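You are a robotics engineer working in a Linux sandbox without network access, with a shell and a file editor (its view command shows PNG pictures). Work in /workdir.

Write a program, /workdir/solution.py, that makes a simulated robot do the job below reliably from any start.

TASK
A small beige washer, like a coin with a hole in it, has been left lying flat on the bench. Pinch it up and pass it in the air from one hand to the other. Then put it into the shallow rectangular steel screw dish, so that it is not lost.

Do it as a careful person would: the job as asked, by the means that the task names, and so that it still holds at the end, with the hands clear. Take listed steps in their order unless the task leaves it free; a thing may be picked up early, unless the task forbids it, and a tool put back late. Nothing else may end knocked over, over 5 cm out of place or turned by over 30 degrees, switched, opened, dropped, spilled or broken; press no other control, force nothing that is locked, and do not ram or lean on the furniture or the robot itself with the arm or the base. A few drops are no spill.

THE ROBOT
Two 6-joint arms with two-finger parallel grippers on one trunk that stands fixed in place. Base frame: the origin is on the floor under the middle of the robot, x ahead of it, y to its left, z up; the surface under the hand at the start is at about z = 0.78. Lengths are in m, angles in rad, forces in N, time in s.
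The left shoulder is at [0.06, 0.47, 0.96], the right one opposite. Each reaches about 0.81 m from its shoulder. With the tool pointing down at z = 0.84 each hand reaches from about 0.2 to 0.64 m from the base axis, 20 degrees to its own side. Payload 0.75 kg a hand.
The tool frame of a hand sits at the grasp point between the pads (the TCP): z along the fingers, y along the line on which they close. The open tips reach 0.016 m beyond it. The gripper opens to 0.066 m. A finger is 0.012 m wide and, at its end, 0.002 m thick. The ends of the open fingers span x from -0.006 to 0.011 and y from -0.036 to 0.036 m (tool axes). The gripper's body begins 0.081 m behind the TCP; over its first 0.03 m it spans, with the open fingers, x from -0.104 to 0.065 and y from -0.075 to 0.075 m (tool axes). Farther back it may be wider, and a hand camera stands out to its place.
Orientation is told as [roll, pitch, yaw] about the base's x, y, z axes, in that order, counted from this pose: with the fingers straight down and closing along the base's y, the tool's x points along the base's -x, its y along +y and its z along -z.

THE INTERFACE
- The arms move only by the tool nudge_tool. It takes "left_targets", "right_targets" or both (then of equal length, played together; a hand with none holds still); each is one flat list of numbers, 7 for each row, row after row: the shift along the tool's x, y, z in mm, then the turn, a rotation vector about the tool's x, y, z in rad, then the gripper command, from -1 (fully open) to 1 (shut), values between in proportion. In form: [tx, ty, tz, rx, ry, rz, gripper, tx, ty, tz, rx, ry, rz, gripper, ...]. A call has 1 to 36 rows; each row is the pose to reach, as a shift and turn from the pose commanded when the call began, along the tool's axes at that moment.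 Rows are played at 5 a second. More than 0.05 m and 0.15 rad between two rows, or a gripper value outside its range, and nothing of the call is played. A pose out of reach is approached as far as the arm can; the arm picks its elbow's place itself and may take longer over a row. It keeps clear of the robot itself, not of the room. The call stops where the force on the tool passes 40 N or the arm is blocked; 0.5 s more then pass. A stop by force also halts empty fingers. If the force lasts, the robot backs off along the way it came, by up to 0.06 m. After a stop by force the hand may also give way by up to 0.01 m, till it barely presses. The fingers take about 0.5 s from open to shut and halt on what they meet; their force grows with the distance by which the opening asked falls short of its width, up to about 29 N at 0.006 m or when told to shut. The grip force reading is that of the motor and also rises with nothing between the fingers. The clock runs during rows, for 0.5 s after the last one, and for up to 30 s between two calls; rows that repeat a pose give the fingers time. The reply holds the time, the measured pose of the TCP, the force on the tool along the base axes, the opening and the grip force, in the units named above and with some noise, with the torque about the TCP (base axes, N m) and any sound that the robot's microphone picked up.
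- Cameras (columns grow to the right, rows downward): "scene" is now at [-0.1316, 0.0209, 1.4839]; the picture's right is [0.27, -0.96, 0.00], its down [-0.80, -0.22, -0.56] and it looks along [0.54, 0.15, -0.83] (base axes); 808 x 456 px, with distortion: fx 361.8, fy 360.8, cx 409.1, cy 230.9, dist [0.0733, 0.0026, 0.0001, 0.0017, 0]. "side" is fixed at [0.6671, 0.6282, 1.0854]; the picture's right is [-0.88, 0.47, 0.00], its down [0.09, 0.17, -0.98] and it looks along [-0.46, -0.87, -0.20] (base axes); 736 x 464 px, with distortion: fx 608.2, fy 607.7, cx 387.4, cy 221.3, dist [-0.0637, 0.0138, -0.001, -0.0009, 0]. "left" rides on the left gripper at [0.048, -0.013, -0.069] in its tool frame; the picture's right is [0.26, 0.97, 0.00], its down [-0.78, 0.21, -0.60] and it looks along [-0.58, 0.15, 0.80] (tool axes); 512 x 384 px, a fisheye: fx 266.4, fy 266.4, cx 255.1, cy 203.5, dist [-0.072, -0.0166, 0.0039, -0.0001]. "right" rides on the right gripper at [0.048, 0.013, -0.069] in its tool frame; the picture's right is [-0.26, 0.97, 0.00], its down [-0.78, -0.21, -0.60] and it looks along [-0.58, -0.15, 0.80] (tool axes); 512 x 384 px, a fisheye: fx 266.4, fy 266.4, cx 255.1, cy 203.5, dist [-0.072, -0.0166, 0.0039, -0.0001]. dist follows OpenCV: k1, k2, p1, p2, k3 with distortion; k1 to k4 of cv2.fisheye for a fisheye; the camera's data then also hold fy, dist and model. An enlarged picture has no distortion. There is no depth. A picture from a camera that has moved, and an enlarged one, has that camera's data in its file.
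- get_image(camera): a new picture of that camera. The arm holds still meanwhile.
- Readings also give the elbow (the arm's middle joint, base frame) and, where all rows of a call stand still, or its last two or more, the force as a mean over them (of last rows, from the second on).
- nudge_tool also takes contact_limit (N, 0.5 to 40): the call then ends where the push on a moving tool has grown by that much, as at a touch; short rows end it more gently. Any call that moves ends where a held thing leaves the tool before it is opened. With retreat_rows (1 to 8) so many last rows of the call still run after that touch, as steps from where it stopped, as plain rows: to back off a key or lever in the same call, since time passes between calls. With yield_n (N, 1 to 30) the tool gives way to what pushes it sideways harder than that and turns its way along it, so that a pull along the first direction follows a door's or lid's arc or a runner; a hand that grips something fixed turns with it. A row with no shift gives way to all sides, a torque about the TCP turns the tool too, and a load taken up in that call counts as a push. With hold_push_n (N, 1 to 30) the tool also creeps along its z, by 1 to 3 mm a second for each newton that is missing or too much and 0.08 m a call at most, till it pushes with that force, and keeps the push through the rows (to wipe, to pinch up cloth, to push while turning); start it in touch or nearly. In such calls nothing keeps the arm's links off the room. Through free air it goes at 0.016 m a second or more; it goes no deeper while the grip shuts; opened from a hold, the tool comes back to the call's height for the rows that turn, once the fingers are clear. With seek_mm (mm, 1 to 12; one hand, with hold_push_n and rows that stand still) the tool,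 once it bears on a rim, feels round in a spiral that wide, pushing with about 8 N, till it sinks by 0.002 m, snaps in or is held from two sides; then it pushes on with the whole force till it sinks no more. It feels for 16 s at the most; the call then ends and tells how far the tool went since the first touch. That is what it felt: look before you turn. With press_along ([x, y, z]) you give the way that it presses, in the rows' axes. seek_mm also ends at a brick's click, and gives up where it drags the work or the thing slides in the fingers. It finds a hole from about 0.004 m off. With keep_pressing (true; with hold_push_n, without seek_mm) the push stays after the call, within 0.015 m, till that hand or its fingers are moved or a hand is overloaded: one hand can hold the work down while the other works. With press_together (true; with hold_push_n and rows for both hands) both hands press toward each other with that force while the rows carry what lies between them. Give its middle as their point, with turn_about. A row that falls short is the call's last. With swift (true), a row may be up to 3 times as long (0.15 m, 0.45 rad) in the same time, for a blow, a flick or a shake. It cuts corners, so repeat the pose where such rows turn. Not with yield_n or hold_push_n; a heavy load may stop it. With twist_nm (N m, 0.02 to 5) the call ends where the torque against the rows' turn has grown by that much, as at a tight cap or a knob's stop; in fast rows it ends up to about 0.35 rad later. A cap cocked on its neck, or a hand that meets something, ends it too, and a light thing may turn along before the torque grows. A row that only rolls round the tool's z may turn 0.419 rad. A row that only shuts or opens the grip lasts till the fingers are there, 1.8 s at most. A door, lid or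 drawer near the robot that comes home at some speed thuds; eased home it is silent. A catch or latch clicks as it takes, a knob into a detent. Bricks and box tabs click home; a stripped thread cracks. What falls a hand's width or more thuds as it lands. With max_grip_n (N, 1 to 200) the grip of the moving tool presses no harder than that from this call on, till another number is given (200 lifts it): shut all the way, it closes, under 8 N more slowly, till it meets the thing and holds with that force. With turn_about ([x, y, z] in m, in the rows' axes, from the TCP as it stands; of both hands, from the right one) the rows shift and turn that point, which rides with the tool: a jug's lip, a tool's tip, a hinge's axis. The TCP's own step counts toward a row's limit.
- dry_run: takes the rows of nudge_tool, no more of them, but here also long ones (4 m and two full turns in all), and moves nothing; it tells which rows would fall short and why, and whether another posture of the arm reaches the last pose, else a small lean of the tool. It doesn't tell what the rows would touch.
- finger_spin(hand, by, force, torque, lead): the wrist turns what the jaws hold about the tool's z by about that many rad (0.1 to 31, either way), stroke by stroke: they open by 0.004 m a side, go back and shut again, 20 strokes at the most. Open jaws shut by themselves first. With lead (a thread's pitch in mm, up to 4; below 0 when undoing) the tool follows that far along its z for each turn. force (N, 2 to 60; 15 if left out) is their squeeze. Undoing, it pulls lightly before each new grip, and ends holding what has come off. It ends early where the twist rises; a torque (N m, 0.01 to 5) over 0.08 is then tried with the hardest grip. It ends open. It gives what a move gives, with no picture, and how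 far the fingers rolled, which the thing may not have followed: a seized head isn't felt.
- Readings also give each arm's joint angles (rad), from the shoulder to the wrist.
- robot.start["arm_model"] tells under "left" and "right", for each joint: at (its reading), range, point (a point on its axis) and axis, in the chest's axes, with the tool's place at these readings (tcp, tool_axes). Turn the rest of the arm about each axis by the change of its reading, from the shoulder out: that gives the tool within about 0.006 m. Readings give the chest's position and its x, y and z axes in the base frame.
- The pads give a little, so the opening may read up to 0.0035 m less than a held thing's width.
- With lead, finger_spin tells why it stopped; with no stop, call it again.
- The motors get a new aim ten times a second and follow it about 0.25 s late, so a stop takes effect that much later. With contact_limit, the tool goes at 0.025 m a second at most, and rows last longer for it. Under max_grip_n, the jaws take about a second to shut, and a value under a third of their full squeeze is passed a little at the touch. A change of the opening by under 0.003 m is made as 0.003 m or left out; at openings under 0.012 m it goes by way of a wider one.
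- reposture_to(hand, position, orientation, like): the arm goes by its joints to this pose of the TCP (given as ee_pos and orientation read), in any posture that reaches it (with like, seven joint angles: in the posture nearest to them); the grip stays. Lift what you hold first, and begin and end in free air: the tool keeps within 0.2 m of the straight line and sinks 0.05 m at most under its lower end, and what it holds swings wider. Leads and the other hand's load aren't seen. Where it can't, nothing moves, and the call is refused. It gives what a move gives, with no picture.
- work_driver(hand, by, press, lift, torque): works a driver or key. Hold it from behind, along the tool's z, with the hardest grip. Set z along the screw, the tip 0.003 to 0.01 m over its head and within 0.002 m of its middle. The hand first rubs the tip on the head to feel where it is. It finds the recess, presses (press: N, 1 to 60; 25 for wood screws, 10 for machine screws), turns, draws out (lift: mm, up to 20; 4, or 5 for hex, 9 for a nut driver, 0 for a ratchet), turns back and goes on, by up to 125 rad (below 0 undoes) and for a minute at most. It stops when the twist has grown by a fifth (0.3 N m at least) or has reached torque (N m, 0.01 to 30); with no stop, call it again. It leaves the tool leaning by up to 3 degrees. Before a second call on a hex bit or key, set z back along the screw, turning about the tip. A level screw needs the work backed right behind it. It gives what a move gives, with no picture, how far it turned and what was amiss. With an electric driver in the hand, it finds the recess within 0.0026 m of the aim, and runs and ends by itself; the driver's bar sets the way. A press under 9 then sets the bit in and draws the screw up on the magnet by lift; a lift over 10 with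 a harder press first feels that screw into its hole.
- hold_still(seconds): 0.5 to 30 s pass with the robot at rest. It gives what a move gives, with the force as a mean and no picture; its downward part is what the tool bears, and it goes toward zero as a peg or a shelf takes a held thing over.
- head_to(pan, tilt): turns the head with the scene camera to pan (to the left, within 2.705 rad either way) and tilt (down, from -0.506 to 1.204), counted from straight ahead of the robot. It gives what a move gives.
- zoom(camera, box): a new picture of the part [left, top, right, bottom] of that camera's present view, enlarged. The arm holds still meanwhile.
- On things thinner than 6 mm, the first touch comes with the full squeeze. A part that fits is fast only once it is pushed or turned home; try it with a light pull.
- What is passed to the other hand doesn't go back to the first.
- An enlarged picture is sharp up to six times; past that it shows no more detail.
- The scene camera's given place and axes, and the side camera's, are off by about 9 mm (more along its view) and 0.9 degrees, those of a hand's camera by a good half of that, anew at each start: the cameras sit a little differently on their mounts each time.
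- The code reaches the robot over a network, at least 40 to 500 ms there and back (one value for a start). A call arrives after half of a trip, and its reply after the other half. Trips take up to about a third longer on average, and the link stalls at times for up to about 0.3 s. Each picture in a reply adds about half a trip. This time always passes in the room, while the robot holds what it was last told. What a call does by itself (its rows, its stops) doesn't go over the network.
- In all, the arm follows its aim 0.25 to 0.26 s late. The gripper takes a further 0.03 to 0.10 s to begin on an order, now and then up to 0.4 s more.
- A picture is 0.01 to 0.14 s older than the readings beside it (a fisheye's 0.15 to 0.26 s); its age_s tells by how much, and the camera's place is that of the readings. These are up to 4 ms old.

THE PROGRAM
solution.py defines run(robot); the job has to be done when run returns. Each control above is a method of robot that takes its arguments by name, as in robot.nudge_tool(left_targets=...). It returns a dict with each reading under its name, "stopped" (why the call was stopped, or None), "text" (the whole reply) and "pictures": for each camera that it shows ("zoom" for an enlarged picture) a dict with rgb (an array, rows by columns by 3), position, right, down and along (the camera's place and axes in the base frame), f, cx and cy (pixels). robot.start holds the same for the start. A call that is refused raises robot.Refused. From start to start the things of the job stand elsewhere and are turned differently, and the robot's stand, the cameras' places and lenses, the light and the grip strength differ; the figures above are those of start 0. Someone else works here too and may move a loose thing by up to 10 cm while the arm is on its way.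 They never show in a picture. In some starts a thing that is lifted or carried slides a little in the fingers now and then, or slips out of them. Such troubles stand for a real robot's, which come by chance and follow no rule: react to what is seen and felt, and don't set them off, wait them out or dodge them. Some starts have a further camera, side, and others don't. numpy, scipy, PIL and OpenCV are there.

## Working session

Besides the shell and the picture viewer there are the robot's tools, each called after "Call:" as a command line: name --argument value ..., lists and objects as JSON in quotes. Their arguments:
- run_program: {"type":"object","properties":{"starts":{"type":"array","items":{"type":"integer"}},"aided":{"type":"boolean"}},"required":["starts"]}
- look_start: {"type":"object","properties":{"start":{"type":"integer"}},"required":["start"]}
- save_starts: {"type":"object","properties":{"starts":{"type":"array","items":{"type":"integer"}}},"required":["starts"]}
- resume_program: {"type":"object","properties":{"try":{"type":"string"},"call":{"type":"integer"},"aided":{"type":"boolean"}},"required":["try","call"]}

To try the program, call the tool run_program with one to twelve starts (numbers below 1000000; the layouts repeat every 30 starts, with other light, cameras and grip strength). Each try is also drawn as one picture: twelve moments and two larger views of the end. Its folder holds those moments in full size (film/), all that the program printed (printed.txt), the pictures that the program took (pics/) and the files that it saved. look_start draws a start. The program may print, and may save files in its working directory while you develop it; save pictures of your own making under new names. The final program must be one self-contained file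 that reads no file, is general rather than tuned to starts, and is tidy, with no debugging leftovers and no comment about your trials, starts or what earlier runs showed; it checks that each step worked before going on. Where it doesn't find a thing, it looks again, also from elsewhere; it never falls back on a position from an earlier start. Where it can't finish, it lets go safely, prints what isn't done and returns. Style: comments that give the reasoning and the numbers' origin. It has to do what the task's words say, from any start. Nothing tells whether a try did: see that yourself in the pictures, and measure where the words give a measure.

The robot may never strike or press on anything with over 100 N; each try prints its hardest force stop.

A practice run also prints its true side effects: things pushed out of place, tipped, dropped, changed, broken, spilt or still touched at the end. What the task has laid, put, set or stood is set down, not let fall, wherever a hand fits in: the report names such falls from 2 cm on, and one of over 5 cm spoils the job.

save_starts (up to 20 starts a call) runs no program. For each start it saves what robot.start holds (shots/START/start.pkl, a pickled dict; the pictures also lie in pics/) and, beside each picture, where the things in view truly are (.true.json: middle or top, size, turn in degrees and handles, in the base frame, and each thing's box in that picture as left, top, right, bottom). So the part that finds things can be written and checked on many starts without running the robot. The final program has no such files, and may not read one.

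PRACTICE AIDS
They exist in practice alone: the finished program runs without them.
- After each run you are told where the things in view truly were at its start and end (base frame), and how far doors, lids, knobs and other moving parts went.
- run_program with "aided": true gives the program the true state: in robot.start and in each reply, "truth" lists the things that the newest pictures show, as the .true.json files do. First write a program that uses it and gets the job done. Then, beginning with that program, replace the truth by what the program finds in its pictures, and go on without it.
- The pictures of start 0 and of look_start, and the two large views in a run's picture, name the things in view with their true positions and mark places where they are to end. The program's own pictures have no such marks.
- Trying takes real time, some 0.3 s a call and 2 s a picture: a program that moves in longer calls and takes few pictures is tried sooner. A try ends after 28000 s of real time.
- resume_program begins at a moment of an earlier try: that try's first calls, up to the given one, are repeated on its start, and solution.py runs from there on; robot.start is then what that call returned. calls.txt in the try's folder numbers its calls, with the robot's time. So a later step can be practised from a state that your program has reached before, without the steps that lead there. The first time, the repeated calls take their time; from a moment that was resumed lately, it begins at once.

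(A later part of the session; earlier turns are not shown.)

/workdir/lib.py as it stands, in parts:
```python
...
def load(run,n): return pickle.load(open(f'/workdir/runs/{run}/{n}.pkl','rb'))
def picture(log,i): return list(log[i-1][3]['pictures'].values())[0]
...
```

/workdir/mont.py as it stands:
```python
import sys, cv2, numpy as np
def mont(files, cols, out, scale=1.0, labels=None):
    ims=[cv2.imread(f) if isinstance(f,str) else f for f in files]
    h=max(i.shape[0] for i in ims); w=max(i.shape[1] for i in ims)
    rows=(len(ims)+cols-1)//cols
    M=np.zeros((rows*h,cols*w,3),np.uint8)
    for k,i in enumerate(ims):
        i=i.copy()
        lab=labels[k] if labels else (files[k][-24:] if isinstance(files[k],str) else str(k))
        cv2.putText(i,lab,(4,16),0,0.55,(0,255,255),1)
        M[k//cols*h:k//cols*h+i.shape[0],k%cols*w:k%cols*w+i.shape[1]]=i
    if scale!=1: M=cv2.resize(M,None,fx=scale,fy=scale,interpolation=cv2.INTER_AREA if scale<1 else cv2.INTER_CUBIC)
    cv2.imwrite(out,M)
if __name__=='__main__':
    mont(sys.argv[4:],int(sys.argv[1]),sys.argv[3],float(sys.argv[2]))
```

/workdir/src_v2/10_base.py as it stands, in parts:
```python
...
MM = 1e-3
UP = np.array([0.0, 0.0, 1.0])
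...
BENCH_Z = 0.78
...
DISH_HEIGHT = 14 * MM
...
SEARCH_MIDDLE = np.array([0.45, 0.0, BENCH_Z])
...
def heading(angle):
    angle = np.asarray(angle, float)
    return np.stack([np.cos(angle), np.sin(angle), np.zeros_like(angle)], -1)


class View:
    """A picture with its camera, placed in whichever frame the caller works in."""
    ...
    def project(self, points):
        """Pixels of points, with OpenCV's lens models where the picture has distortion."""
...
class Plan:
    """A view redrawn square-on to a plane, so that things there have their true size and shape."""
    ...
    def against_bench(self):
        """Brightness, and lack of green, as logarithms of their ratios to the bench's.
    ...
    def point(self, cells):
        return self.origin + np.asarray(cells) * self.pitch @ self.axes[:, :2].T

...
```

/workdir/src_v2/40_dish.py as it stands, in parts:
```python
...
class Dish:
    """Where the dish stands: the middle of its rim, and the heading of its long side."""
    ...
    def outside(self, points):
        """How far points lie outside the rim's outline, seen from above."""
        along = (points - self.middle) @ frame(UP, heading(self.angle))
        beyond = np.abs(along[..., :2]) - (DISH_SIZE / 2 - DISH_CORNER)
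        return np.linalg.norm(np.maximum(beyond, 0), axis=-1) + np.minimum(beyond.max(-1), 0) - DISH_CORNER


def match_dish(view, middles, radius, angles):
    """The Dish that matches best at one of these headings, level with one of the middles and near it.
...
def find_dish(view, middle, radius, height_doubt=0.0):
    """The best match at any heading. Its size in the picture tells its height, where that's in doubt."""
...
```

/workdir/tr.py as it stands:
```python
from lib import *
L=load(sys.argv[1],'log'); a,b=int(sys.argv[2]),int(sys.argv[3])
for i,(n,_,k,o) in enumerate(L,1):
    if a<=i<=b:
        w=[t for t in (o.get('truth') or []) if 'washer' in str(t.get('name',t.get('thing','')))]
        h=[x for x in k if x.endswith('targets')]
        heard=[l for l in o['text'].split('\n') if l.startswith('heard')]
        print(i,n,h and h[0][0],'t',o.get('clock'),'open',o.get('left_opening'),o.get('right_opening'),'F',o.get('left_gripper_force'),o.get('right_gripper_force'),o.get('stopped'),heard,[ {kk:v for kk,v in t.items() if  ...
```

Call:
run_program --starts '[12,5,6,11,14,16,19,27]' --aided true

```text
start 12: the program ran to its end; ended at 126 s after 72 calls; force stops 0; side effects: none; picture: runs/015_start12/film.png
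truly, at the start (base frame, m): washer middle [0.31, -0.192, 0.781], turned 170.0 degrees; screw dish top [0.44, -0.05, 0.783], turned -90.0 degrees; fume fan plug middle [0.39, -0.453, 0.88], turned 180.0 degrees; fan rotor middle [0.347, -0.31, 0.885], turned to -0.0 degrees (shut 0.0, open 360.0); black test lead middle [0.299, 0.139, 0.789]; fume fan middle [0.35, -0.31, 0.867], turned -90.0 degrees; battery middle [0.25, -0.038, 0.787], turned -10.0 degrees; screw dish middle [0.44, -0.05, 0.787], turned -90.0 degrees; fume fan cord middle [0.379, -0.42, 0.802]; voltage dial middle [0.506, -0.328, 0.813], turned to 0.0 degrees (shut 0.0, open 270.0); bench power supply plug middle [0.62, -0.453, 0.88], turned 180.0 degrees; black test probe middle [0.461, 0.21, 0.785], turned -148.0 degrees; battery middle [0.25, -0.112, 0.787], turned 5.0 degrees; bench power supply middle [0.572, -0.31, 0.835], turned -90.0 degrees; bench power supply switch middle [0.514, -0.274, 0.814], turned to -12.0 degrees (shut -12.0, open 12.0); pliers middle [0.557, 0.085, 0.788], turned -98.0 degrees
truly, at the end (base frame, m): washer middle [0.45, -0.053, 0.785], turned 125.0 degrees; screw dish top [0.442, -0.049, 0.783], turned -90.0 degrees; fan rotor middle [0.347, -0.31, 0.885], turned to -0.0 degrees (shut 0.0, open 360.0); fume fan middle [0.35, -0.31, 0.867], turned -90.0 degrees; black meter plug middle [0.288, 0.308, 0.812], turned -84.0 degrees; red meter plug middle [0.301, 0.309, 0.812], turned -84.0 degrees; fume fan plug middle [0.39, -0.453, 0.88], turned 180.0 degrees; multimeter dial middle [0.331, 0.338, 0.81], turned to 0.0 degrees (shut 0.0, open 324.0); fume fan switch middle [0.309, -0.265, 0.802], turned to -12.0 degrees (shut -12.0, open 12.0); red test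 lead middle [0.267, 0.269, 0.793]; red test probe middle [0.341, 0.385, 0.81], turned -91.0 degrees; multimeter middle [0.336, 0.339, 0.794], turned -84.0 degrees; scorched fuse middle [0.271, -0.18, 0.783], turned -60.0 degrees; fume fan cord middle [0.379, -0.42, 0.802]; black test lead middle [0.299, 0.139, 0.789]; fork terminal middle [0.41, 0.242, 0.785], turned -90.0 degrees
truly, parts that move: fan rotor turns from 0 (shut) to 360 (open) degrees: -0 at the start, -0 to -0 on the way, -0 at the end; voltage dial turns from 0 (shut) to 270 (open) degrees: 0 at the start, 0 to 0 on the way, 0 at the end; bench power supply switch turns from -12 (shut) to 12 (open) degrees: -12 at the start, -12 to -12 on the way, -12 at the end; multimeter dial turns from 0 (shut) to 324 (open) degrees: 0 at the start, 0 to 0 on the way, 0 at the end; fume fan switch turns from -12 (shut) to 12 (open) degrees: -12 at the start, -12 to -12 on the way, -12 at the end; soldering station switch turns from -12 (shut) to 12 (open) degrees: -12 at the start, -12 to -12 on the way, -12 at the end
Done: the washer was passed from hand to hand and lies in the dish.

start 5: the program ran to its end; ended at 196 s after 100 calls; force stops 0; side effects: none; picture: runs/015_start5/film.png
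truly, at the start (base frame, m): washer middle [0.468, -0.11, 0.781], turned 157.0 degrees; screw dish top [0.49, 0.0, 0.783], turned -90.0 degrees; black test lead middle [0.349, 0.189, 0.789]; fan rotor middle [0.397, -0.26, 0.885], turned to -0.0 degrees (shut 0.0, open 360.0); battery middle [0.3, 0.012, 0.787], turned -10.0 degrees; black test probe middle [0.511, 0.26, 0.785], turned -148.0 degrees; fork terminal middle [0.46, 0.292, 0.785], turned -90.0 degrees; screw dish middle [0.49, 0.0, 0.787], turned -90.0 degrees; red test lead middle [0.317, 0.319, 0.793]; fume fan middle [0.4, -0.26, 0.867], turned -90.0 degrees; red meter plug middle [0.351, 0.359, 0.812], turned -84.0 degrees; black meter plug middle [0.338, 0.358, 0.812], turned -84.0 degrees; pliers middle [0.607, 0.135, 0.788], turned -98.0 degrees; fume fan switch middle [0.359, -0.215, 0.802], turned to -12.0 degrees (shut -12.0, open 12.0); battery middle [0.3, -0.062, 0.787], turned 5.0 degrees; multimeter dial middle [0.381, 0.388, 0.81], turned to 0.0 degrees (shut 0.0, open 324.0)
truly, at the end (base frame, m): washer middle [0.494, -0.001, 0.785], turned 148.0 degrees; screw dish top [0.49, 0.0, 0.783], turned -90.0 degrees; fan rotor middle [0.397, -0.26, 0.885], turned to -0.0 degrees (shut 0.0, open 360.0); black meter plug middle [0.338, 0.358, 0.812], turned -84.0 degrees; red meter plug middle [0.351, 0.359, 0.812], turned -84.0 degrees; red test lead middle [0.317, 0.319, 0.793]; fume fan middle [0.4, -0.26, 0.867], turned -90.0 degrees; fume fan plug middle [0.44, -0.403, 0.88], turned 180.0 degrees; multimeter dial middle [0.381, 0.388, 0.81], turned to 0.0 degrees (shut 0.0, open 324.0); fume fan switch middle [0.359, -0.215, 0.802], turned to -12.0 degrees (shut -12.0, open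 12.0); black test lead middle [0.349, 0.189, 0.789]; red test probe middle [0.391, 0.435, 0.81], turned -91.0 degrees; multimeter middle [0.386, 0.389, 0.794], turned -84.0 degrees; fume fan cord middle [0.429, -0.37, 0.802]; scorched fuse middle [0.321, -0.13, 0.783], turned -60.0 degrees; fork terminal middle [0.46, 0.292, 0.785], turned -90.0 degrees
truly, parts that move: fan rotor turns from 0 (shut) to 360 (open) degrees: -0 at the start, -0 to -0 on the way, -0 at the end; fume fan switch turns from -12 (shut) to 12 (open) degrees: -12 at the start, -12 to -12 on the way, -12 at the end; multimeter dial turns from 0 (shut) to 324 (open) degrees: 0 at the start, 0 to 0 on the way, 0 at the end; bench power supply switch turns from -12 (shut) to 12 (open) degrees: -12 at the start, -12 to -12 on the way, -12 at the end; voltage dial turns from 0 (shut) to 270 (open) degrees: 0 at the start, 0 to 0 on the way, 0 at the end; soldering station switch turns from -12 (shut) to 12 (open) degrees: -12 at the start, -12 to -12 on the way, -12 at the end; temperature dial turns from 0 (shut) to 270 (open) degrees: 0 at the start, 0 to 0 on the way, 0 at the end
Setback: the right arm didn't finish its move (stopped in row 9 (right hand): the held thing left the tool; the commanded pose is now the measured one).
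Done: the washer was passed from hand to hand and lies in the dish.

start 6: the program ran to its end; ended at 154 s after 82 calls; force stops 0; side effects: none; picture: runs/015_start6/film.png
truly, at the start (base frame, m): washer middle [0.419, 0.043, 0.781], turned -46.0 degrees; screw dish top [0.49, 0.0, 0.783], turned -90.0 degrees; fan rotor middle [0.397, -0.26, 0.885], turned to -0.0 degrees (shut 0.0, open 360.0); fume fan middle [0.4, -0.26, 0.867], turned -90.0 degrees; fume fan switch middle [0.359, -0.215, 0.802], turned to -12.0 degrees (shut -12.0, open 12.0); scorched fuse middle [0.321, -0.13, 0.783], turned -60.0 degrees; battery middle [0.3, -0.062, 0.787], turned 5.0 degrees; black test lead middle [0.349, 0.189, 0.789]; battery middle [0.3, 0.012, 0.787], turned -10.0 degrees; red test lead middle [0.317, 0.319, 0.793]; black meter plug middle [0.338, 0.358, 0.812], turned -84.0 degrees; red meter plug middle [0.351, 0.359, 0.812], turned -84.0 degrees; screw dish middle [0.49, 0.0, 0.787], turned -90.0 degrees; fume fan plug middle [0.44, -0.403, 0.88], turned 180.0 degrees; fork terminal middle [0.46, 0.292, 0.785], turned -90.0 degrees; multimeter dial middle [0.381, 0.388, 0.81], turned to 0.0 degrees (shut 0.0, open 324.0)
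truly, at the end (base frame, m): washer middle [0.49, 0.007, 0.785], turned 88.0 degrees; screw dish top [0.491, -0.001, 0.783], turned -90.0 degrees; fan rotor middle [0.397, -0.26, 0.885], turned to -0.0 degrees (shut 0.0, open 360.0); black meter plug middle [0.338, 0.358, 0.812], turned -84.0 degrees; red meter plug middle [0.351, 0.359, 0.812], turned -84.0 degrees; fume fan middle [0.4, -0.26, 0.867], turned -90.0 degrees; fume fan plug middle [0.44, -0.403, 0.88], turned 180.0 degrees; red test lead middle [0.317, 0.319, 0.793]; multimeter dial middle [0.381, 0.388, 0.81], turned to 0.0 degrees (shut 0.0, open 324.0); fume fan switch middle [0.359, -0.215, 0.802], turned to -12.0 degrees (shut -12.0, open 12.0); red test probe middle [0.391, 0.435, 0.81], turned -91.0 degrees; black test lead middle [0.349, 0.189, 0.789]; multimeter middle [0.386, 0.389, 0.794], turned -84.0 degrees; fume fan cord middle [0.429, -0.37, 0.802]; scorched fuse middle [0.321, -0.13, 0.783], turned -60.0 degrees; fork terminal middle [0.46, 0.292, 0.785], turned -90.0 degrees
truly, parts that move: fan rotor turns from 0 (shut) to 360 (open) degrees: -0 at the start, -0 to -0 on the way, -0 at the end; fume fan switch turns from -12 (shut) to 12 (open) degrees: -12 at the start, -12 to -12 on the way, -12 at the end; multimeter dial turns from 0 (shut) to 324 (open) degrees: 0 at the start, 0 to 0 on the way, 0 at the end; bench power supply switch turns from -12 (shut) to 12 (open) degrees: -12 at the start, -12 to -12 on the way, -12 at the end; voltage dial turns from 0 (shut) to 270 (open) degrees: 0 at the start, 0 to 0 on the way, 0 at the end; soldering station switch turns from -12 (shut) to 12 (open) degrees: -12 at the start, -12 to -12 on the way, -12 at the end
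Setback: the washer is no longer where it was.
Done: the washer was passed from hand to hand and lies in the dish.

start 11: the program ran to its end; ended at 146 s after 75 calls; force stops 0; side effects: none; picture: runs/015_start11/film.png
truly, at the start (base frame, m): washer middle [0.318, 0.064, 0.781], turned 134.0 degrees; screw dish top [0.44, 0.0, 0.783], turned -90.0 degrees; fan rotor middle [0.347, -0.26, 0.885], turned to -0.0 degrees (shut 0.0, open 360.0); fume fan middle [0.35, -0.26, 0.867], turned -90.0 degrees; fume fan switch middle [0.309, -0.215, 0.802], turned to -12.0 degrees (shut -12.0, open 12.0); bench power supply switch middle [0.514, -0.224, 0.814], turned to -12.0 degrees (shut -12.0, open 12.0); scorched fuse middle [0.271, -0.13, 0.783], turned -60.0 degrees; voltage dial middle [0.506, -0.278, 0.813], turned to 0.0 degrees (shut 0.0, open 270.0); screw dish middle [0.44, 0.0, 0.787], turned -90.0 degrees; battery middle [0.25, -0.062, 0.787], turned 5.0 degrees; bench power supply middle [0.572, -0.26, 0.835], turned -90.0 degrees; fume fan plug middle [0.39, -0.403, 0.88], turned 180.0 degrees; soldering iron cord middle [0.573, -0.081, 0.785]; fume fan cord middle [0.379, -0.37, 0.802]; battery middle [0.25, 0.012, 0.787], turned -10.0 degrees; black test lead middle [0.299, 0.189, 0.789]
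truly, at the end (base frame, m): washer middle [0.442, 0.0, 0.785], turned 121.0 degrees; screw dish top [0.44, 0.0, 0.783], turned -90.0 degrees; fan rotor middle [0.347, -0.26, 0.885], turned to -0.0 degrees (shut 0.0, open 360.0); fume fan plug middle [0.39, -0.403, 0.88], turned 180.0 degrees; fume fan middle [0.35, -0.26, 0.867], turned -90.0 degrees; black meter plug middle [0.288, 0.358, 0.812], turned -84.0 degrees; red meter plug middle [0.301, 0.359, 0.812], turned -84.0 degrees; red test lead middle [0.267, 0.319, 0.793]; multimeter dial middle [0.331, 0.388, 0.81], turned to 0.0 degrees (shut 0.0, open 324.0); fume fan switch middle [0.309, -0.215, 0.802], turned to -12.0 degrees (shut -12.0, open 12.0); red test probe middle [0.341, 0.435, 0.81], turned -91.0 degrees; multimeter middle [0.336, 0.389, 0.794], turned -84.0 degrees; black test lead middle [0.299, 0.189, 0.789]; fume fan cord middle [0.379, -0.37, 0.802]; fork terminal middle [0.41, 0.292, 0.785], turned -90.0 degrees; scorched fuse middle [0.271, -0.13, 0.783], turned -60.0 degrees
truly, parts that move: fan rotor turns from 0 (shut) to 360 (open) degrees: -0 at the start, -0 to -0 on the way, -0 at the end; fume fan switch turns from -12 (shut) to 12 (open) degrees: -12 at the start, -12 to -12 on the way, -12 at the end; bench power supply switch turns from -12 (shut) to 12 (open) degrees: -12 at the start, -12 to -12 on the way, -12 at the end; voltage dial turns from 0 (shut) to 270 (open) degrees: 0 at the start, 0 to 0 on the way, 0 at the end; multimeter dial turns from 0 (shut) to 324 (open) degrees: 0 at the start, 0 to 0 on the way, 0 at the end; soldering station switch turns from -12 (shut) to 12 (open) degrees: -12 at the start, -12 to -12 on the way, -12 at the end
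Done: the washer was passed from hand to hand and lies in the dish.

start 14: the program ran to its end; ended at 137 s after 70 calls; force stops 0; side effects: none; picture: runs/015_start14/film.png
truly, at the start (base frame, m): washer middle [0.315, 0.032, 0.781], turned -45.0 degrees; screw dish top [0.44, 0.05, 0.783], turned -90.0 degrees; fan rotor middle [0.347, -0.21, 0.885], turned to -0.0 degrees (shut 0.0, open 360.0); fume fan middle [0.35, -0.21, 0.867], turned -90.0 degrees; fume fan switch middle [0.309, -0.165, 0.802], turned to -12.0 degrees (shut -12.0, open 12.0); scorched fuse middle [0.271, -0.08, 0.783], turned -60.0 degrees; battery middle [0.25, -0.012, 0.787], turned 5.0 degrees; screw dish middle [0.44, 0.05, 0.787], turned -90.0 degrees; battery middle [0.25, 0.062, 0.787], turned -10.0 degrees; black test lead middle [0.299, 0.239, 0.789]; bench power supply switch middle [0.514, -0.174, 0.814], turned to -12.0 degrees (shut -12.0, open 12.0); voltage dial middle [0.506, -0.228, 0.813], turned to 0.0 degrees (shut 0.0, open 270.0); fume fan plug middle [0.39, -0.353, 0.88], turned 180.0 degrees; soldering iron cord middle [0.573, -0.031, 0.785]; bench power supply middle [0.572, -0.21, 0.835], turned -90.0 degrees; fume fan cord middle [0.379, -0.32, 0.802]
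truly, at the end (base frame, m): washer middle [0.445, 0.054, 0.785], turned 164.0 degrees; screw dish top [0.44, 0.051, 0.783], turned -90.0 degrees; fan rotor middle [0.347, -0.21, 0.885], turned to -0.0 degrees (shut 0.0, open 360.0); fume fan plug middle [0.39, -0.353, 0.88], turned 180.0 degrees; fume fan middle [0.35, -0.21, 0.867], turned -90.0 degrees; black meter plug middle [0.288, 0.408, 0.812], turned -84.0 degrees; red meter plug middle [0.301, 0.409, 0.812], turned -84.0 degrees; red test lead middle [0.267, 0.369, 0.793]; black test lead middle [0.299, 0.239, 0.789]; fume fan cord middle [0.379, -0.32, 0.802]; multimeter dial middle [0.331, 0.438, 0.81], turned to 0.0 degrees (shut 0.0, open 324.0); fume fan switch middle [0.309, -0.165, 0.802], turned to -12.0 degrees (shut -12.0, open 12.0); multimeter middle [0.336, 0.439, 0.794], turned -84.0 degrees; red test probe middle [0.341, 0.485, 0.81], turned -91.0 degrees; fork terminal middle [0.41, 0.342, 0.785], turned -90.0 degrees; black test probe middle [0.461, 0.31, 0.785], turned -148.0 degrees
truly, parts that move: fan rotor turns from 0 (shut) to 360 (open) degrees: -0 at the start, -0 to -0 on the way, -0 at the end; fume fan switch turns from -12 (shut) to 12 (open) degrees: -12 at the start, -12 to -12 on the way, -12 at the end; bench power supply switch turns from -12 (shut) to 12 (open) degrees: -12 at the start, -12 to -12 on the way, -12 at the end; voltage dial turns from 0 (shut) to 270 (open) degrees: 0 at the start, 0 to 0 on the way, 0 at the end; multimeter dial turns from 0 (shut) to 324 (open) degrees: 0 at the start, 0 to 0 on the way, 0 at the end; soldering station switch turns from -12 (shut) to 12 (open) degrees: -12 at the start, -12 to -12 on the way, -12 at the end; temperature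 dial turns from 0 (shut) to 270 (open) degrees: 0 at the start, 0 to 0 on the way, 0 at the end
Done: the washer was passed from hand to hand and lies in the dish.

start 16: the program ran to its end; ended at 138 s after 72 calls; force stops 0; side effects: none; picture: runs/015_start16/film.png
truly, at the start (base frame, m): washer middle [0.341, 0.112, 0.781], turned 100.0 degrees; screw dish top [0.49, 0.05, 0.783], turned -90.0 degrees; fan rotor middle [0.397, -0.21, 0.885], turned to -0.0 degrees (shut 0.0, open 360.0); fume fan middle [0.4, -0.21, 0.867], turned -90.0 degrees; fume fan switch middle [0.359, -0.165, 0.802], turned to -12.0 degrees (shut -12.0, open 12.0); scorched fuse middle [0.321, -0.08, 0.783], turned -60.0 degrees; battery middle [0.3, -0.012, 0.787], turned 5.0 degrees; battery middle [0.3, 0.062, 0.787], turned -10.0 degrees; fume fan plug middle [0.44, -0.353, 0.88], turned 180.0 degrees; black test lead middle [0.349, 0.239, 0.789]; bench power supply switch middle [0.564, -0.174, 0.814], turned to -12.0 degrees (shut -12.0, open 12.0); black meter plug middle [0.338, 0.408, 0.812], turned -84.0 degrees; screw dish middle [0.49, 0.05, 0.787], turned -90.0 degrees; red meter plug middle [0.351, 0.409, 0.812], turned -84.0 degrees; red test lead middle [0.317, 0.369, 0.793]; fume fan cord middle [0.429, -0.32, 0.802]
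truly, at the end (base frame, m): washer middle [0.497, 0.048, 0.785], turned -29.0 degrees; screw dish top [0.492, 0.049, 0.783], turned -90.0 degrees; fan rotor middle [0.397, -0.21, 0.885], turned to -0.0 degrees (shut 0.0, open 360.0); fume fan plug middle [0.44, -0.353, 0.88], turned 180.0 degrees; black meter plug middle [0.338, 0.408, 0.812], turned -84.0 degrees; red meter plug middle [0.351, 0.409, 0.812], turned -84.0 degrees; red test lead middle [0.317, 0.369, 0.793]; fume fan middle [0.4, -0.21, 0.867], turned -90.0 degrees; black test lead middle [0.349, 0.239, 0.789]; multimeter dial middle [0.381, 0.438, 0.81], turned to 0.0 degrees (shut 0.0, open 324.0); fume fan switch middle [0.359, -0.165, 0.802], turned to -12.0 degrees (shut -12.0, open 12.0); fume fan cord middle [0.429, -0.32, 0.802]; multimeter middle [0.386, 0.439, 0.794], turned -84.0 degrees; red test probe middle [0.391, 0.485, 0.81], turned -91.0 degrees; fork terminal middle [0.46, 0.342, 0.785], turned -90.0 degrees; scorched fuse middle [0.321, -0.08, 0.783], turned -60.0 degrees
truly, parts that move: fan rotor turns from 0 (shut) to 360 (open) degrees: -0 at the start, -0 to -0 on the way, -0 at the end; fume fan switch turns from -12 (shut) to 12 (open) degrees: -12 at the start, -12 to -12 on the way, -12 at the end; bench power supply switch turns from -12 (shut) to 12 (open) degrees: -12 at the start, -12 to -12 on the way, -12 at the end; voltage dial turns from 0 (shut) to 270 (open) degrees: 0 at the start, 0 to 0 on the way, 0 at the end; multimeter dial turns from 0 (shut) to 324 (open) degrees: 0 at the start, 0 to 0 on the way, 0 at the end; soldering station switch turns from -12 (shut) to 12 (open) degrees: -12 at the start, -12 to -12 on the way, -12 at the end
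Done: the washer was passed from hand to hand and lies in the dish.

start 19: the program ran to its end; ended at 186 s after 85 calls; force stops 0; side effects: none; picture: runs/015_start19/film.png
truly, at the start (base frame, m): washer middle [0.363, -0.135, 0.781], turned -179.0 degrees; screw dish top [0.49, 0.0, 0.783], turned -90.0 degrees; fan rotor middle [0.397, -0.26, 0.885], turned to -0.0 degrees (shut 0.0, open 360.0); fume fan plug middle [0.44, -0.403, 0.88], turned 180.0 degrees; fume fan middle [0.4, -0.26, 0.867], turned -90.0 degrees; battery middle [0.3, 0.012, 0.787], turned -10.0 degrees; black test lead middle [0.349, 0.189, 0.789]; fume fan switch middle [0.359, -0.215, 0.802], turned to -12.0 degrees (shut -12.0, open 12.0); fume fan cord middle [0.429, -0.37, 0.802]; battery middle [0.3, -0.062, 0.787], turned 5.0 degrees; screw dish middle [0.49, 0.0, 0.787], turned -90.0 degrees; voltage dial middle [0.556, -0.278, 0.813], turned to 0.0 degrees (shut 0.0, open 270.0); bench power supply switch middle [0.564, -0.224, 0.814], turned to -12.0 degrees (shut -12.0, open 12.0); scorched fuse middle [0.321, -0.13, 0.783], turned -60.0 degrees; red test lead middle [0.317, 0.319, 0.793]; bench power supply middle [0.622, -0.26, 0.835], turned -90.0 degrees
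truly, at the end (base frame, m): washer middle [0.491, 0.002, 0.785], turned -51.0 degrees; screw dish top [0.491, 0.003, 0.783], turned -90.0 degrees; fan rotor middle [0.397, -0.26, 0.885], turned to -0.0 degrees (shut 0.0, open 360.0); black meter plug middle [0.338, 0.358, 0.812], turned -84.0 degrees; fume fan plug middle [0.44, -0.403, 0.88], turned 180.0 degrees; fume fan middle [0.4, -0.26, 0.867], turned -90.0 degrees; red meter plug middle [0.351, 0.359, 0.812], turned -84.0 degrees; red test lead middle [0.317, 0.319, 0.793]; multimeter dial middle [0.381, 0.388, 0.81], turned to 0.0 degrees (shut 0.0, open 324.0); fume fan switch middle [0.359, -0.215, 0.802], turned to -12.0 degrees (shut -12.0, open 12.0); black test lead middle [0.349, 0.189, 0.789]; red test probe middle [0.391, 0.435, 0.81], turned -91.0 degrees; multimeter middle [0.386, 0.389, 0.794], turned -84.0 degrees; fume fan cord middle [0.429, -0.37, 0.802]; scorched fuse middle [0.321, -0.13, 0.783], turned -60.0 degrees; fork terminal middle [0.46, 0.292, 0.785], turned -90.0 degrees
truly, parts that move: fan rotor turns from 0 (shut) to 360 (open) degrees: -0 at the start, -0 to -0 on the way, -0 at the end; fume fan switch turns from -12 (shut) to 12 (open) degrees: -12 at the start, -12 to -12 on the way, -12 at the end; voltage dial turns from 0 (shut) to 270 (open) degrees: 0 at the start, 0 to 0 on the way, 0 at the end; bench power supply switch turns from -12 (shut) to 12 (open) degrees: -12 at the start, -12 to -12 on the way, -12 at the end; multimeter dial turns from 0 (shut) to 324 (open) degrees: 0 at the start, 0 to 0 on the way, 0 at the end; soldering station switch turns from -12 (shut) to 12 (open) degrees: -12 at the start, -12 to -12 on the way, -12 at the end
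Setback: the washer is no longer where it was.
Setback: the dish has been moved.
Done: the washer was passed from hand to hand and lies in the dish.

start 27: the program ran to its end; ended at 138 s after 80 calls; force stops 0; side effects: none; picture: runs/015_start27/film.png
truly, at the start (base frame, m): washer middle [0.32, -0.132, 0.781], turned -12.0 degrees; screw dish top [0.44, 0.0, 0.783], turned -90.0 degrees; fan rotor middle [0.347, -0.26, 0.885], turned to -0.0 degrees (shut 0.0, open 360.0); battery middle [0.25, 0.012, 0.787], turned -10.0 degrees; fume fan middle [0.35, -0.26, 0.867], turned -90.0 degrees; screw dish middle [0.44, 0.0, 0.787], turned -90.0 degrees; black test lead middle [0.299, 0.189, 0.789]; battery middle [0.25, -0.062, 0.787], turned 5.0 degrees; fume fan plug middle [0.39, -0.403, 0.88], turned 180.0 degrees; fume fan switch middle [0.309, -0.215, 0.802], turned to -12.0 degrees (shut -12.0, open 12.0); scorched fuse middle [0.271, -0.13, 0.783], turned -60.0 degrees; pliers middle [0.557, 0.135, 0.788], turned -98.0 degrees; black test probe middle [0.461, 0.26, 0.785], turned -148.0 degrees; bench power supply switch middle [0.514, -0.224, 0.814], turned to -12.0 degrees (shut -12.0, open 12.0); voltage dial middle [0.506, -0.278, 0.813], turned to 0.0 degrees (shut 0.0, open 270.0); fume fan cord middle [0.379, -0.37, 0.802]
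truly, at the end (base frame, m): washer middle [0.449, -0.006, 0.785], turned -33.0 degrees; screw dish top [0.441, -0.001, 0.783], turned -90.0 degrees; fan rotor middle [0.347, -0.26, 0.885], turned to -0.0 degrees (shut 0.0, open 360.0); fume fan plug middle [0.39, -0.403, 0.88], turned 180.0 degrees; fume fan middle [0.35, -0.26, 0.867], turned -90.0 degrees; black meter plug middle [0.288, 0.358, 0.812], turned -84.0 degrees; red meter plug middle [0.301, 0.359, 0.812], turned -84.0 degrees; red test lead middle [0.267, 0.319, 0.793]; multimeter dial middle [0.331, 0.388, 0.81], turned to 0.0 degrees (shut 0.0, open 324.0); fume fan switch middle [0.309, -0.215, 0.802], turned to -12.0 degrees (shut -12.0, open 12.0); red test probe middle [0.341, 0.435, 0.81], turned -91.0 degrees; multimeter middle [0.336, 0.389, 0.794], turned -84.0 degrees; fume fan cord middle [0.379, -0.37, 0.802]; black test lead middle [0.299, 0.189, 0.789]; fork terminal middle [0.41, 0.292, 0.785], turned -90.0 degrees; scorched fuse middle [0.271, -0.13, 0.783], turned -60.0 degrees
truly, parts that move: fan rotor turns from 0 (shut) to 360 (open) degrees: -0 at the start, -0 to -0 on the way, -0 at the end; fume fan switch turns from -12 (shut) to 12 (open) degrees: -12 at the start, -12 to -12 on the way, -12 at the end; bench power supply switch turns from -12 (shut) to 12 (open) degrees: -12 at the start, -12 to -12 on the way, -12 at the end; voltage dial turns from 0 (shut) to 270 (open) degrees: 0 at the start, 0 to 0 on the way, 0 at the end; multimeter dial turns from 0 (shut) to 324 (open) degrees: 0 at the start, 0 to 0 on the way, 0 at the end; soldering station switch turns from -12 (shut) to 12 (open) degrees: -12 at the start, -12 to -12 on the way, -12 at the end; temperature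 dial turns from 0 (shut) to 270 (open) degrees: 0 at the start, 0 to 0 on the way, 0 at the end
Done: the washer was passed from hand to hand and lies in the dish.
```

```bash
cd /workdir && cp -r src src_v3 && ./brief.sh 015
```

```text
== runs/015_start11
5:S1.41/0.52 0.79 30:L[-1.0 0.2 0.7] 0 50:M[ 0.6 -0.2 0.2] D0.83 d0.69 d0.57 down-32 d0.71
== runs/015_start12
5:S1.27/0.49 0.56 27:L[-0.8 -0.2 0.6] 20 47:M[-0.7 -0.2 0.7] D0.79 d0.56 d0.47 down-30 d0.55
== runs/015_start14
5:S1.44/0.59 0.78 25:L[-0.6 0.6 0.7] -10 44:M[ 0.3 -0.9 -0.4 ] D0.67 d0.57 d0.48 down-29 d0.70
== runs/015_start16
5:S1.63/0.51 0.84 25:L[-0.4 -0.4 1.0] 0 45:M[1.6 1.0 0.4] 47:M[ 0.5 -0.9 -1.7] D0.76 d0.68 d0.35 down-26 d0.64
== runs/015_start19
5:S1.57/0.59 0.77 21:SETBACK the washer is no longer where it was 25:S1.76/0.57 0.77 35:L[-1.8 -1.1 0.9] 5 55:M[-1.7 1.4 0.3] 57:M[ 0.3 0.6 -1.3] D0.85 68:SETBACK the dish has been moved D0.79 d0.70 d0.48 down-34 d0.78
== runs/015_start27
5:S1.53/0.51 0.66 33:L[-0.6 0.6 0.7 ] 15 53:M[ 0.9 -0.6 0.1] D0.74 d0.59 d0.54 down-28 75:SHORT out of reach, approached as far as the arm can: row 1 (row 1: th right_ee_pos: [0.2, -0.3 [ 0. -0.0 0.0 -0.0 -0.0 0.0] d0.54
== runs/015_start5
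5:S1.72/0.56 0.68 28:L[0.0 0.4 1.1] 0 36:STOP stopped in row 9 (right hand): the held thing left the tool; the  36:SETBACK the right arm didn't finish its move (stopped in row 9 (right  37:retake left True [ 0.6 28.1 0.9 -1.4 1.1 -0. ] 38:retake right True [-0.0 48.5 0.2 0. 0.9 0. ] 42:S1.50/0.59 0.69 53:L[-0.9 -0.7 0.9] -5 73:M[1.1 1.0 0.3] D0.77 d0.47 d0.49 down-33 d0.56
== runs/015_start6
5:S1.64/0.54 0.82 23:SETBACK the washer is no longer where it was 28:S1.48/0.51 0.82 37:L[-0.0 0.4 1.1 ] 0 57:M[-0.7 -0.6 -0.3] D0.85 d0.65 d0.44 down-32 d0.66
```

View /workdir/runs/015_start5/film.png

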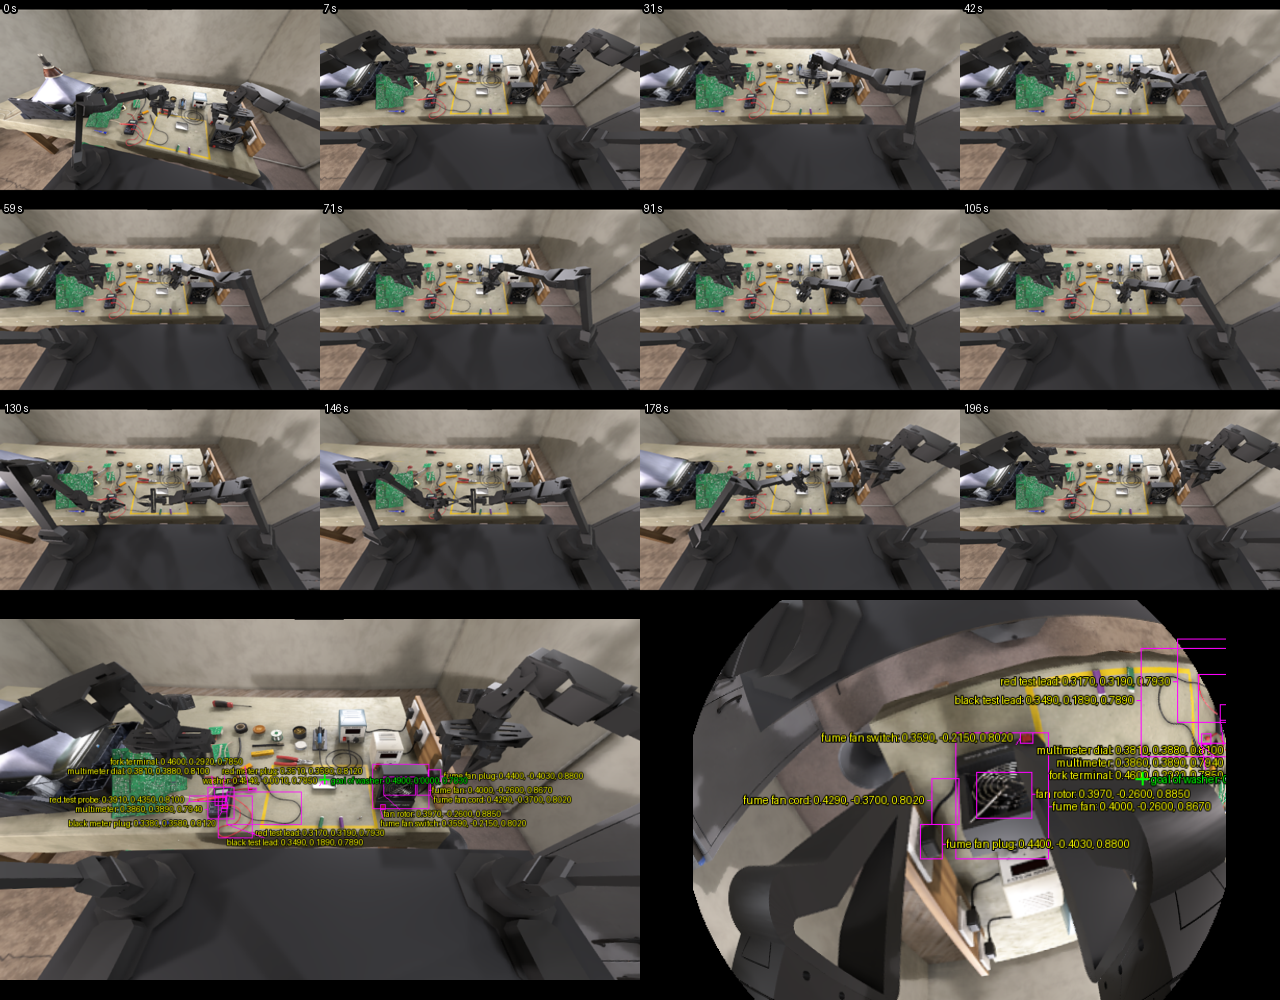

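```bash
cd /workdir && sed -i "s/\[ {kk:v for kk,v in t.items() if kk in('middle','top')} for t in w\]/[o.get(x+'_ee_pos') for x in SIDE],[list(t.values())[1:2] for t in w]/" tr.py && python3 tr.py 015_start5 33 42; grep "^\[3[3-6]\]\|^\[42\]" runs/015_start5/dbg.txt | grep -v "guess\|  fit" | sed 's/array//g' | cut -c1-200; grep "^\[7[45]\]" runs/015_start27/dbg.txt | grep -v "guess\|  fit" | cut -c1-330
```

```text
33 nudge_tool r t 59.0 open 0.031 0.0163 F 0.1 24.0 None [] [[0.2455, 0.3019, 1.1039], [0.4817, -0.1036, 0.8412]] [[[0.478, -0.101, 0.829]]]
34 zoom [] t None open None None F None None None [] [None, None] [[[0.478, -0.101, 0.83]]]
35 nudge_tool r t 65.8 open 0.031 0.0163 F 0.1 23.8 None [] [[0.2454, 0.3018, 1.1043], [0.4887, -0.098, 0.9064]] [[[0.486, -0.095, 0.895]]]
36 nudge_tool r t 69.4 open 0.031 0.0 F 0.0 17.8 stopped in row 9 (right hand): the held thing left the tool; the commanded pose is now the measured one ['heard: thud'] [[0.2454, 0.3019, 1.1044], [0.3699, -0.0194, 0.8983]] [[[0.382, -0.019, 0.781]]]
37 reposture_to [] t 70.4 open 0.031 0.0 F 0.0 17.9 None [] [[0.2417, 0.3054, 1.112], [0.37, -0.0193, 0.8984]] [[[0.382, -0.019, 0.781]]]
38 reposture_to [] t 71.4 open 0.031 0.0 F 0.0 17.4 None [] [[0.2409, 0.306, 1.1135], [0.3703, -0.019, 0.9045]] [[[0.382, -0.019, 0.781]]]
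39 nudge_tool r t 74.9 open 0.031 0.0 F 0.1 17.8 None [] [[0.2406, 0.3062, 1.1134], [0.25, -0.3024, 1.1008]] [[[0.382, -0.019, 0.781]]]
40 head_to [] t 76.1 open 0.031 0.0 F 0.1 18.0 None [] [[0.2405, 0.3063, 1.1133], [0.2493, -0.3033, 1.1002]] [[[0.382, -0.019, 0.781]]]
41 get_image [] t None open None None F None None None [] [None, None] [[[0.382, -0.019, 0.781]]]
42 zoom [] t None open None None F None None None [] [None, None] [[[0.382, -0.019, 0.781]]]
[33]   move right err mrad [ 0.    14.697  0.     0.     0.     0.   ] tip [-2.196 -1.129 -8.303] F [19.1, 18.1, -3.3]
[33] lifted 0.0163
[34]    held (([ 0.224,  0.067, -3.902]), ([  0.413,  -0.343, -57.293]), ([-0.048,  0.067,  0.215])) (63, 103)
[34]    meeting (1.9460794530228973, 0.23, 0.28, 0.08000000000000004, 1)
[35]   move right err mrad [-0.     1.561  0.    -0.    -0.     0.   ] tip [-0.656 -1.325 -2.527] F [13.0, 13.1, -1.6]
[35]   travel right [0.3, 0.4, 0.5, 0.7, 0.8] ends 0.3289 0 [1.008 0.458 1.887 2.473 0.977 1.245]
[36] STOP stopped in row 9 (right hand): the held thing left the tool; the commanded pose is now the measured one [-0.21  0.23 -0.69 -1.94  0.24 -1.19]
[36] SETBACK the right arm didn't finish its move (stopped in row 9 (right hand): the held thing left the tool; the commanded pose is now the measured one)
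[42] survey [(1.4967462896169912, ([ 0.364, -0.019,  0.78 ]), True), (0.5919944515219779, ([ 0.654, -0.307,  0.78 ]), False), (0.5824589164101603, ([0.593, 0.086, 0.78 ]), False)] 0.6927 [469.5   0.  
[42] plans [(1.1454942525634633, 'left', ([300., -10.])), (0.6043470918791015, 'right', ([60., -5.]))]
[74] dish2 0.5426 [0.  1.5 0. ] 0.4588 [0. 0. 0.]
[74] down at [ 7.05 -3.93  0.8 ] -28.02
[75] SHORT out of reach, approached as far as the arm can: row 1 (row 1: the arm can't take that pose from this posture; short by 0.0 m and 0.052 rad)
```

```bash
cd /workdir && for d in runs/01[45]*; do echo -n "$(grep -c ' mount' $d/dbg.txt)/$(grep -c 'mount .* None' $d/dbg.txt) "; done; echo; cat > showdish.py <<'E'
from lib import *
def outline(d):
    a=np.radians(np.arange(0,360,3)); u=heading(a); lo,hi=np.zeros(len(a)),np.full(len(a),0.08)
    for _ in range(20):
        m=(lo+hi)/2; o=d.outside(d.middle+u*m[:,None])>0; hi=np.where(o,m,hi); lo=np.where(o,lo,m)
    return d.middle+u*lo[:,None]
ims=[];lab=[]
for run in sys.argv[1:]:
    L=load(run,'log')
    for n,k,a in load(run,'cases'):
        if k in('dish','dish2'):
            v=View(picture(L,n),a[0],a[1])
            d=find_dish(v,np.r_[a[2][:2],BENCH_Z+DISH_HEIGHT],0.14,24*MM) if k=='dish' else match_dish(v,[a[2]],9*MM,a[3]+np.radians(np.arange(-6,7,2)))
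            im=np.ascontiguousarray(v.picture['rgb'][...,::-1]).copy()
            for p in v.project(outline(d)): cv2.circle(im,tuple(int(x) for x in np.round(np.clip(p,-9,2000))),1,(0,0,255),-1)
            ims.append(im); lab.append('%s %d %.2f'%(run[-7:],n,d.match))
mont(ims,4,'v/a.png',0.75,lab)
E
python3 showdish.py 014_start4 014_start10
```

```text
5/1 0/0 4/0 4/0 4/0 4/0 6/0 4/0 4/0 4/0 4/0 6/0 4/0 4/0 
```

View /workdir/v/a.png

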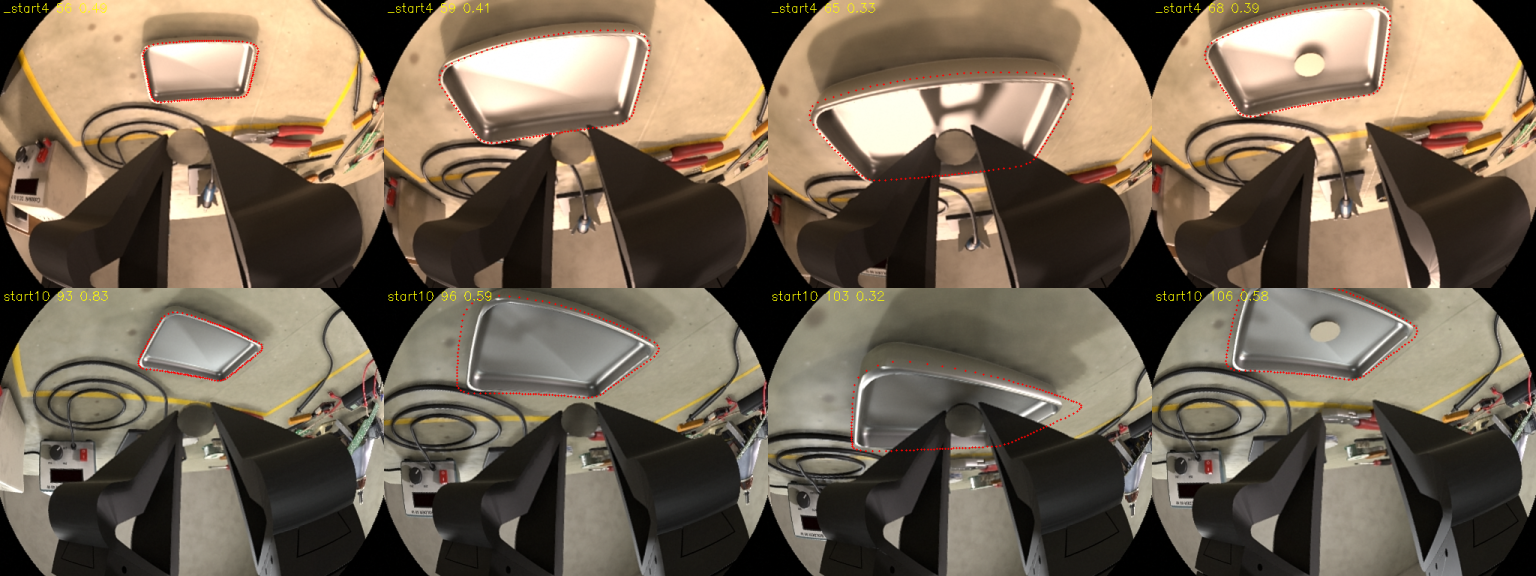

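```bash
cd /workdir && cat > t_dish.py <<'E'
from lib import *
import lib
def scores(v,mid,radius,truth,ang,variant):
    pitch,corner=1.5*MM,66*MM
    plan=Plan(v,mid,np.eye(3),radius+corner,pitch); b,t=plan.against_bench()
    s=np.clip(t/0.03,0,1)
    if variant==1: s=np.maximum(s,np.clip((plan.rgb[...,1]-235)/12,0,1)*np.clip((b-0.1)/0.1,0,1))
    if variant==2: s=np.maximum(s,np.clip((b-0.2)/0.15,0,1))
    if variant==3:
        w=np.clip((plan.rgb.max(-1)-240)/12,0,1); s=np.maximum(s,0.5*w)
    st=(s-0.5)*np.clip(2*b+2.4,0,1)*plan.valid
    cells=round(corner/pitch); o=np.arange(-cells,cells+1)*pitch; grid=np.stack(np.meshgrid(o,o,[0.0]),-1)[:,:,0]
    M=None
    for a in np.r_[np.radians(np.arange(0,180,6)),ang]:
        ac=Dish(np.zeros(3),a).outside(grid)/(2*MM); step=-ac*np.exp(-ac**2/2); i,u=np.maximum(step,0),np.maximum(-step,0)
        m=fftconvolve(st,i/i.sum()-u/u.sum(),'valid'); M=m if M is None else np.maximum(M,m)
    P=plan.point(np.moveaxis(np.indices(M.shape)[::-1],0,-1)+cells); d=np.linalg.norm((P-truth)[...,:2],axis=-1)
    near=M[d<10*MM].max(); far=M[d>25*MM].max(); vfar=M[d>85*MM].max()
    return near,far,vfar
R={'survey':[], 'dish':[], 'dish2':[]}
for d in sorted(glob.glob('runs/01[0-9]*')+glob.glob('runs/0[2-9]*')):
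    run=os.path.basename(d)
    if not os.path.exists(d+'/cases.pkl') or (len(sys.argv)>1 and run<sys.argv[1]): continue
    L=load(run,'log')
    for n,k,a in load(run,'cases'):
        if k=='survey':
            v=View(picture(L,n)); D=find_dish(v,SEARCH_MIDDLE+DISH_HEIGHT*UP,0.26); args=(SEARCH_MIDDLE+DISH_HEIGHT*UP,0.26)
        elif k=='dish':
            v=View(picture(L,n),a[0],a[1]); D=find_dish(v,np.r_[a[2][:2],BENCH_Z+DISH_HEIGHT],0.14,24*MM); args=(D.middle,0.14)
        elif k=='dish2':
            v=View(picture(L,n),a[0],a[1]); D=match_dish(v,[a[2]],9*MM,a[3]+np.radians(np.arange(-6,7,2))); args=(D.middle,0.12)
        else: continue
        R[k].append((run,n,[scores(v,*args,D.middle,D.angle,va) for va in range(4)]))
for k,r in R.items():
    A=np.array([x[2] for x in r]); print(k,len(r))
    for va in range(4): print('  v',va,'true low',np.sort(A[:,va,0])[:4],'med %.2f'%np.median(A[:,va,0]),'false(25) hi',np.sort(A[:,va,1])[-2:],'false(85) hi',np.sort(A[:,va,2])[-3:],'margin',np.sort(A[:,va,0]-A[:,va,1])[:3])
    print('  worst',[(r[i][0],r[i][1]) for i in np.argsort(A[:,0,0])[:4]])
E
time python3 t_dish.py
```

```text
survey 38
  v 0 true low [0.48 0.51 0.51 0.51] med 0.67 false(25) hi [0.41 0.41] false(85) hi [0.39 0.41 0.41] margin [0.1  0.14 0.16]
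  v 1 true low [0.48 0.51 0.51 0.51] med 0.67 false(25) hi [0.41 0.41] false(85) hi [0.39 0.41 0.41] margin [0.1  0.14 0.16]
  v 2 true low [0.48 0.51 0.51 0.51] med 0.67 false(25) hi [0.41 0.41] false(85) hi [0.39 0.41 0.41] margin [0.1  0.14 0.16]
  v 3 true low [0.48 0.51 0.51 0.51] med 0.67 false(25) hi [0.41 0.41] false(85) hi [0.39 0.41 0.41] margin [0.1  0.14 0.16]
  worst [('015_start12', 5), ('011_start15', 5), ('010_start15', 5), ('015_start27', 5)]
dish 19
  v 0 true low [0.51 0.62 0.65 0.66] med 0.70 false(25) hi [0.36 0.37] false(85) hi [0.23 0.24 0.27] margin [0.26 0.33 0.35]
  v 1 true low [0.54 0.62 0.65 0.66] med 0.70 false(25) hi [0.36 0.37] false(85) hi [0.23 0.24 0.27] margin [0.26 0.33 0.35]
  v 2 true low [0.51 0.62 0.65 0.66] med 0.70 false(25) hi [0.36 0.37] false(85) hi [0.23 0.24 0.27] margin [0.26 0.33 0.35]
  v 3 true low [0.5  0.62 0.65 0.66] med 0.70 false(25) hi [0.36 0.37] false(85) hi [0.23 0.24 0.27] margin [0.26 0.33 0.35]
  worst [('014_start4', 56), ('010_start7', 61), ('010_start7', 59), ('010_start7', 67)]
dish2 45
  v 0 true low [0.27 0.33 0.35 0.35] med 0.56 false(25) hi [0.35 0.36] false(85) hi [0.25 0.26 0.27] margin [0.03 0.09 0.1 ]
  v 1 true low [0.27 0.33 0.35 0.37] med 0.56 false(25) hi [0.35 0.36] false(85) hi [0.25 0.26 0.27] margin [0.03 0.1  0.16]
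  v 2 true low [0.24 0.33 0.34 0.37] med 0.55 false(25) hi [0.35 0.36] false(85) hi [0.26 0.27 0.3 ] margin [-0.09  0.1   0.14]
  v 3 true low [0.27 0.33 0.35 0.36] med 0.56 false(25) hi [0.35 0.36] false(85) hi [0.25 0.26 0.27] margin [0.03 0.1  0.12]
  worst [('015_start27', 74), ('014_start10', 103), ('015_start16', 67), ('014_start4', 65)]
real	2m48.308s
user	2m41.614s
sys	0m3.456s
```

```bash
cd /workdir && python3 - <<'E'
from lib import *
ims=[];lab=[]
for run in ('015_start12','011_start15','015_start16'):
    L=load(run,'log'); v=View(picture(L,5))
    plan=Plan(v,SEARCH_MIDDLE+DISH_HEIGHT*UP,np.eye(3),0.326,1.5*MM); b,t=plan.against_bench()
    st=(np.clip(t/0.03,0,1)-0.5)*np.clip(2*b+2.4,0,1)*plan.valid
    ims+= [plan.rgb[...,::-1].astype(np.uint8)]; lab+=[run]
    ims+= [cv2.cvtColor(((st+0.5)*255).astype(np.uint8),cv2.COLOR_GRAY2BGR)]; lab+=['']
ims=ims[::2]+ims[1::2]; lab=lab[::2]+lab[1::2]
mont(ims,3,'v/a.png',1.0,lab)
E
```

```text
(no output)
```

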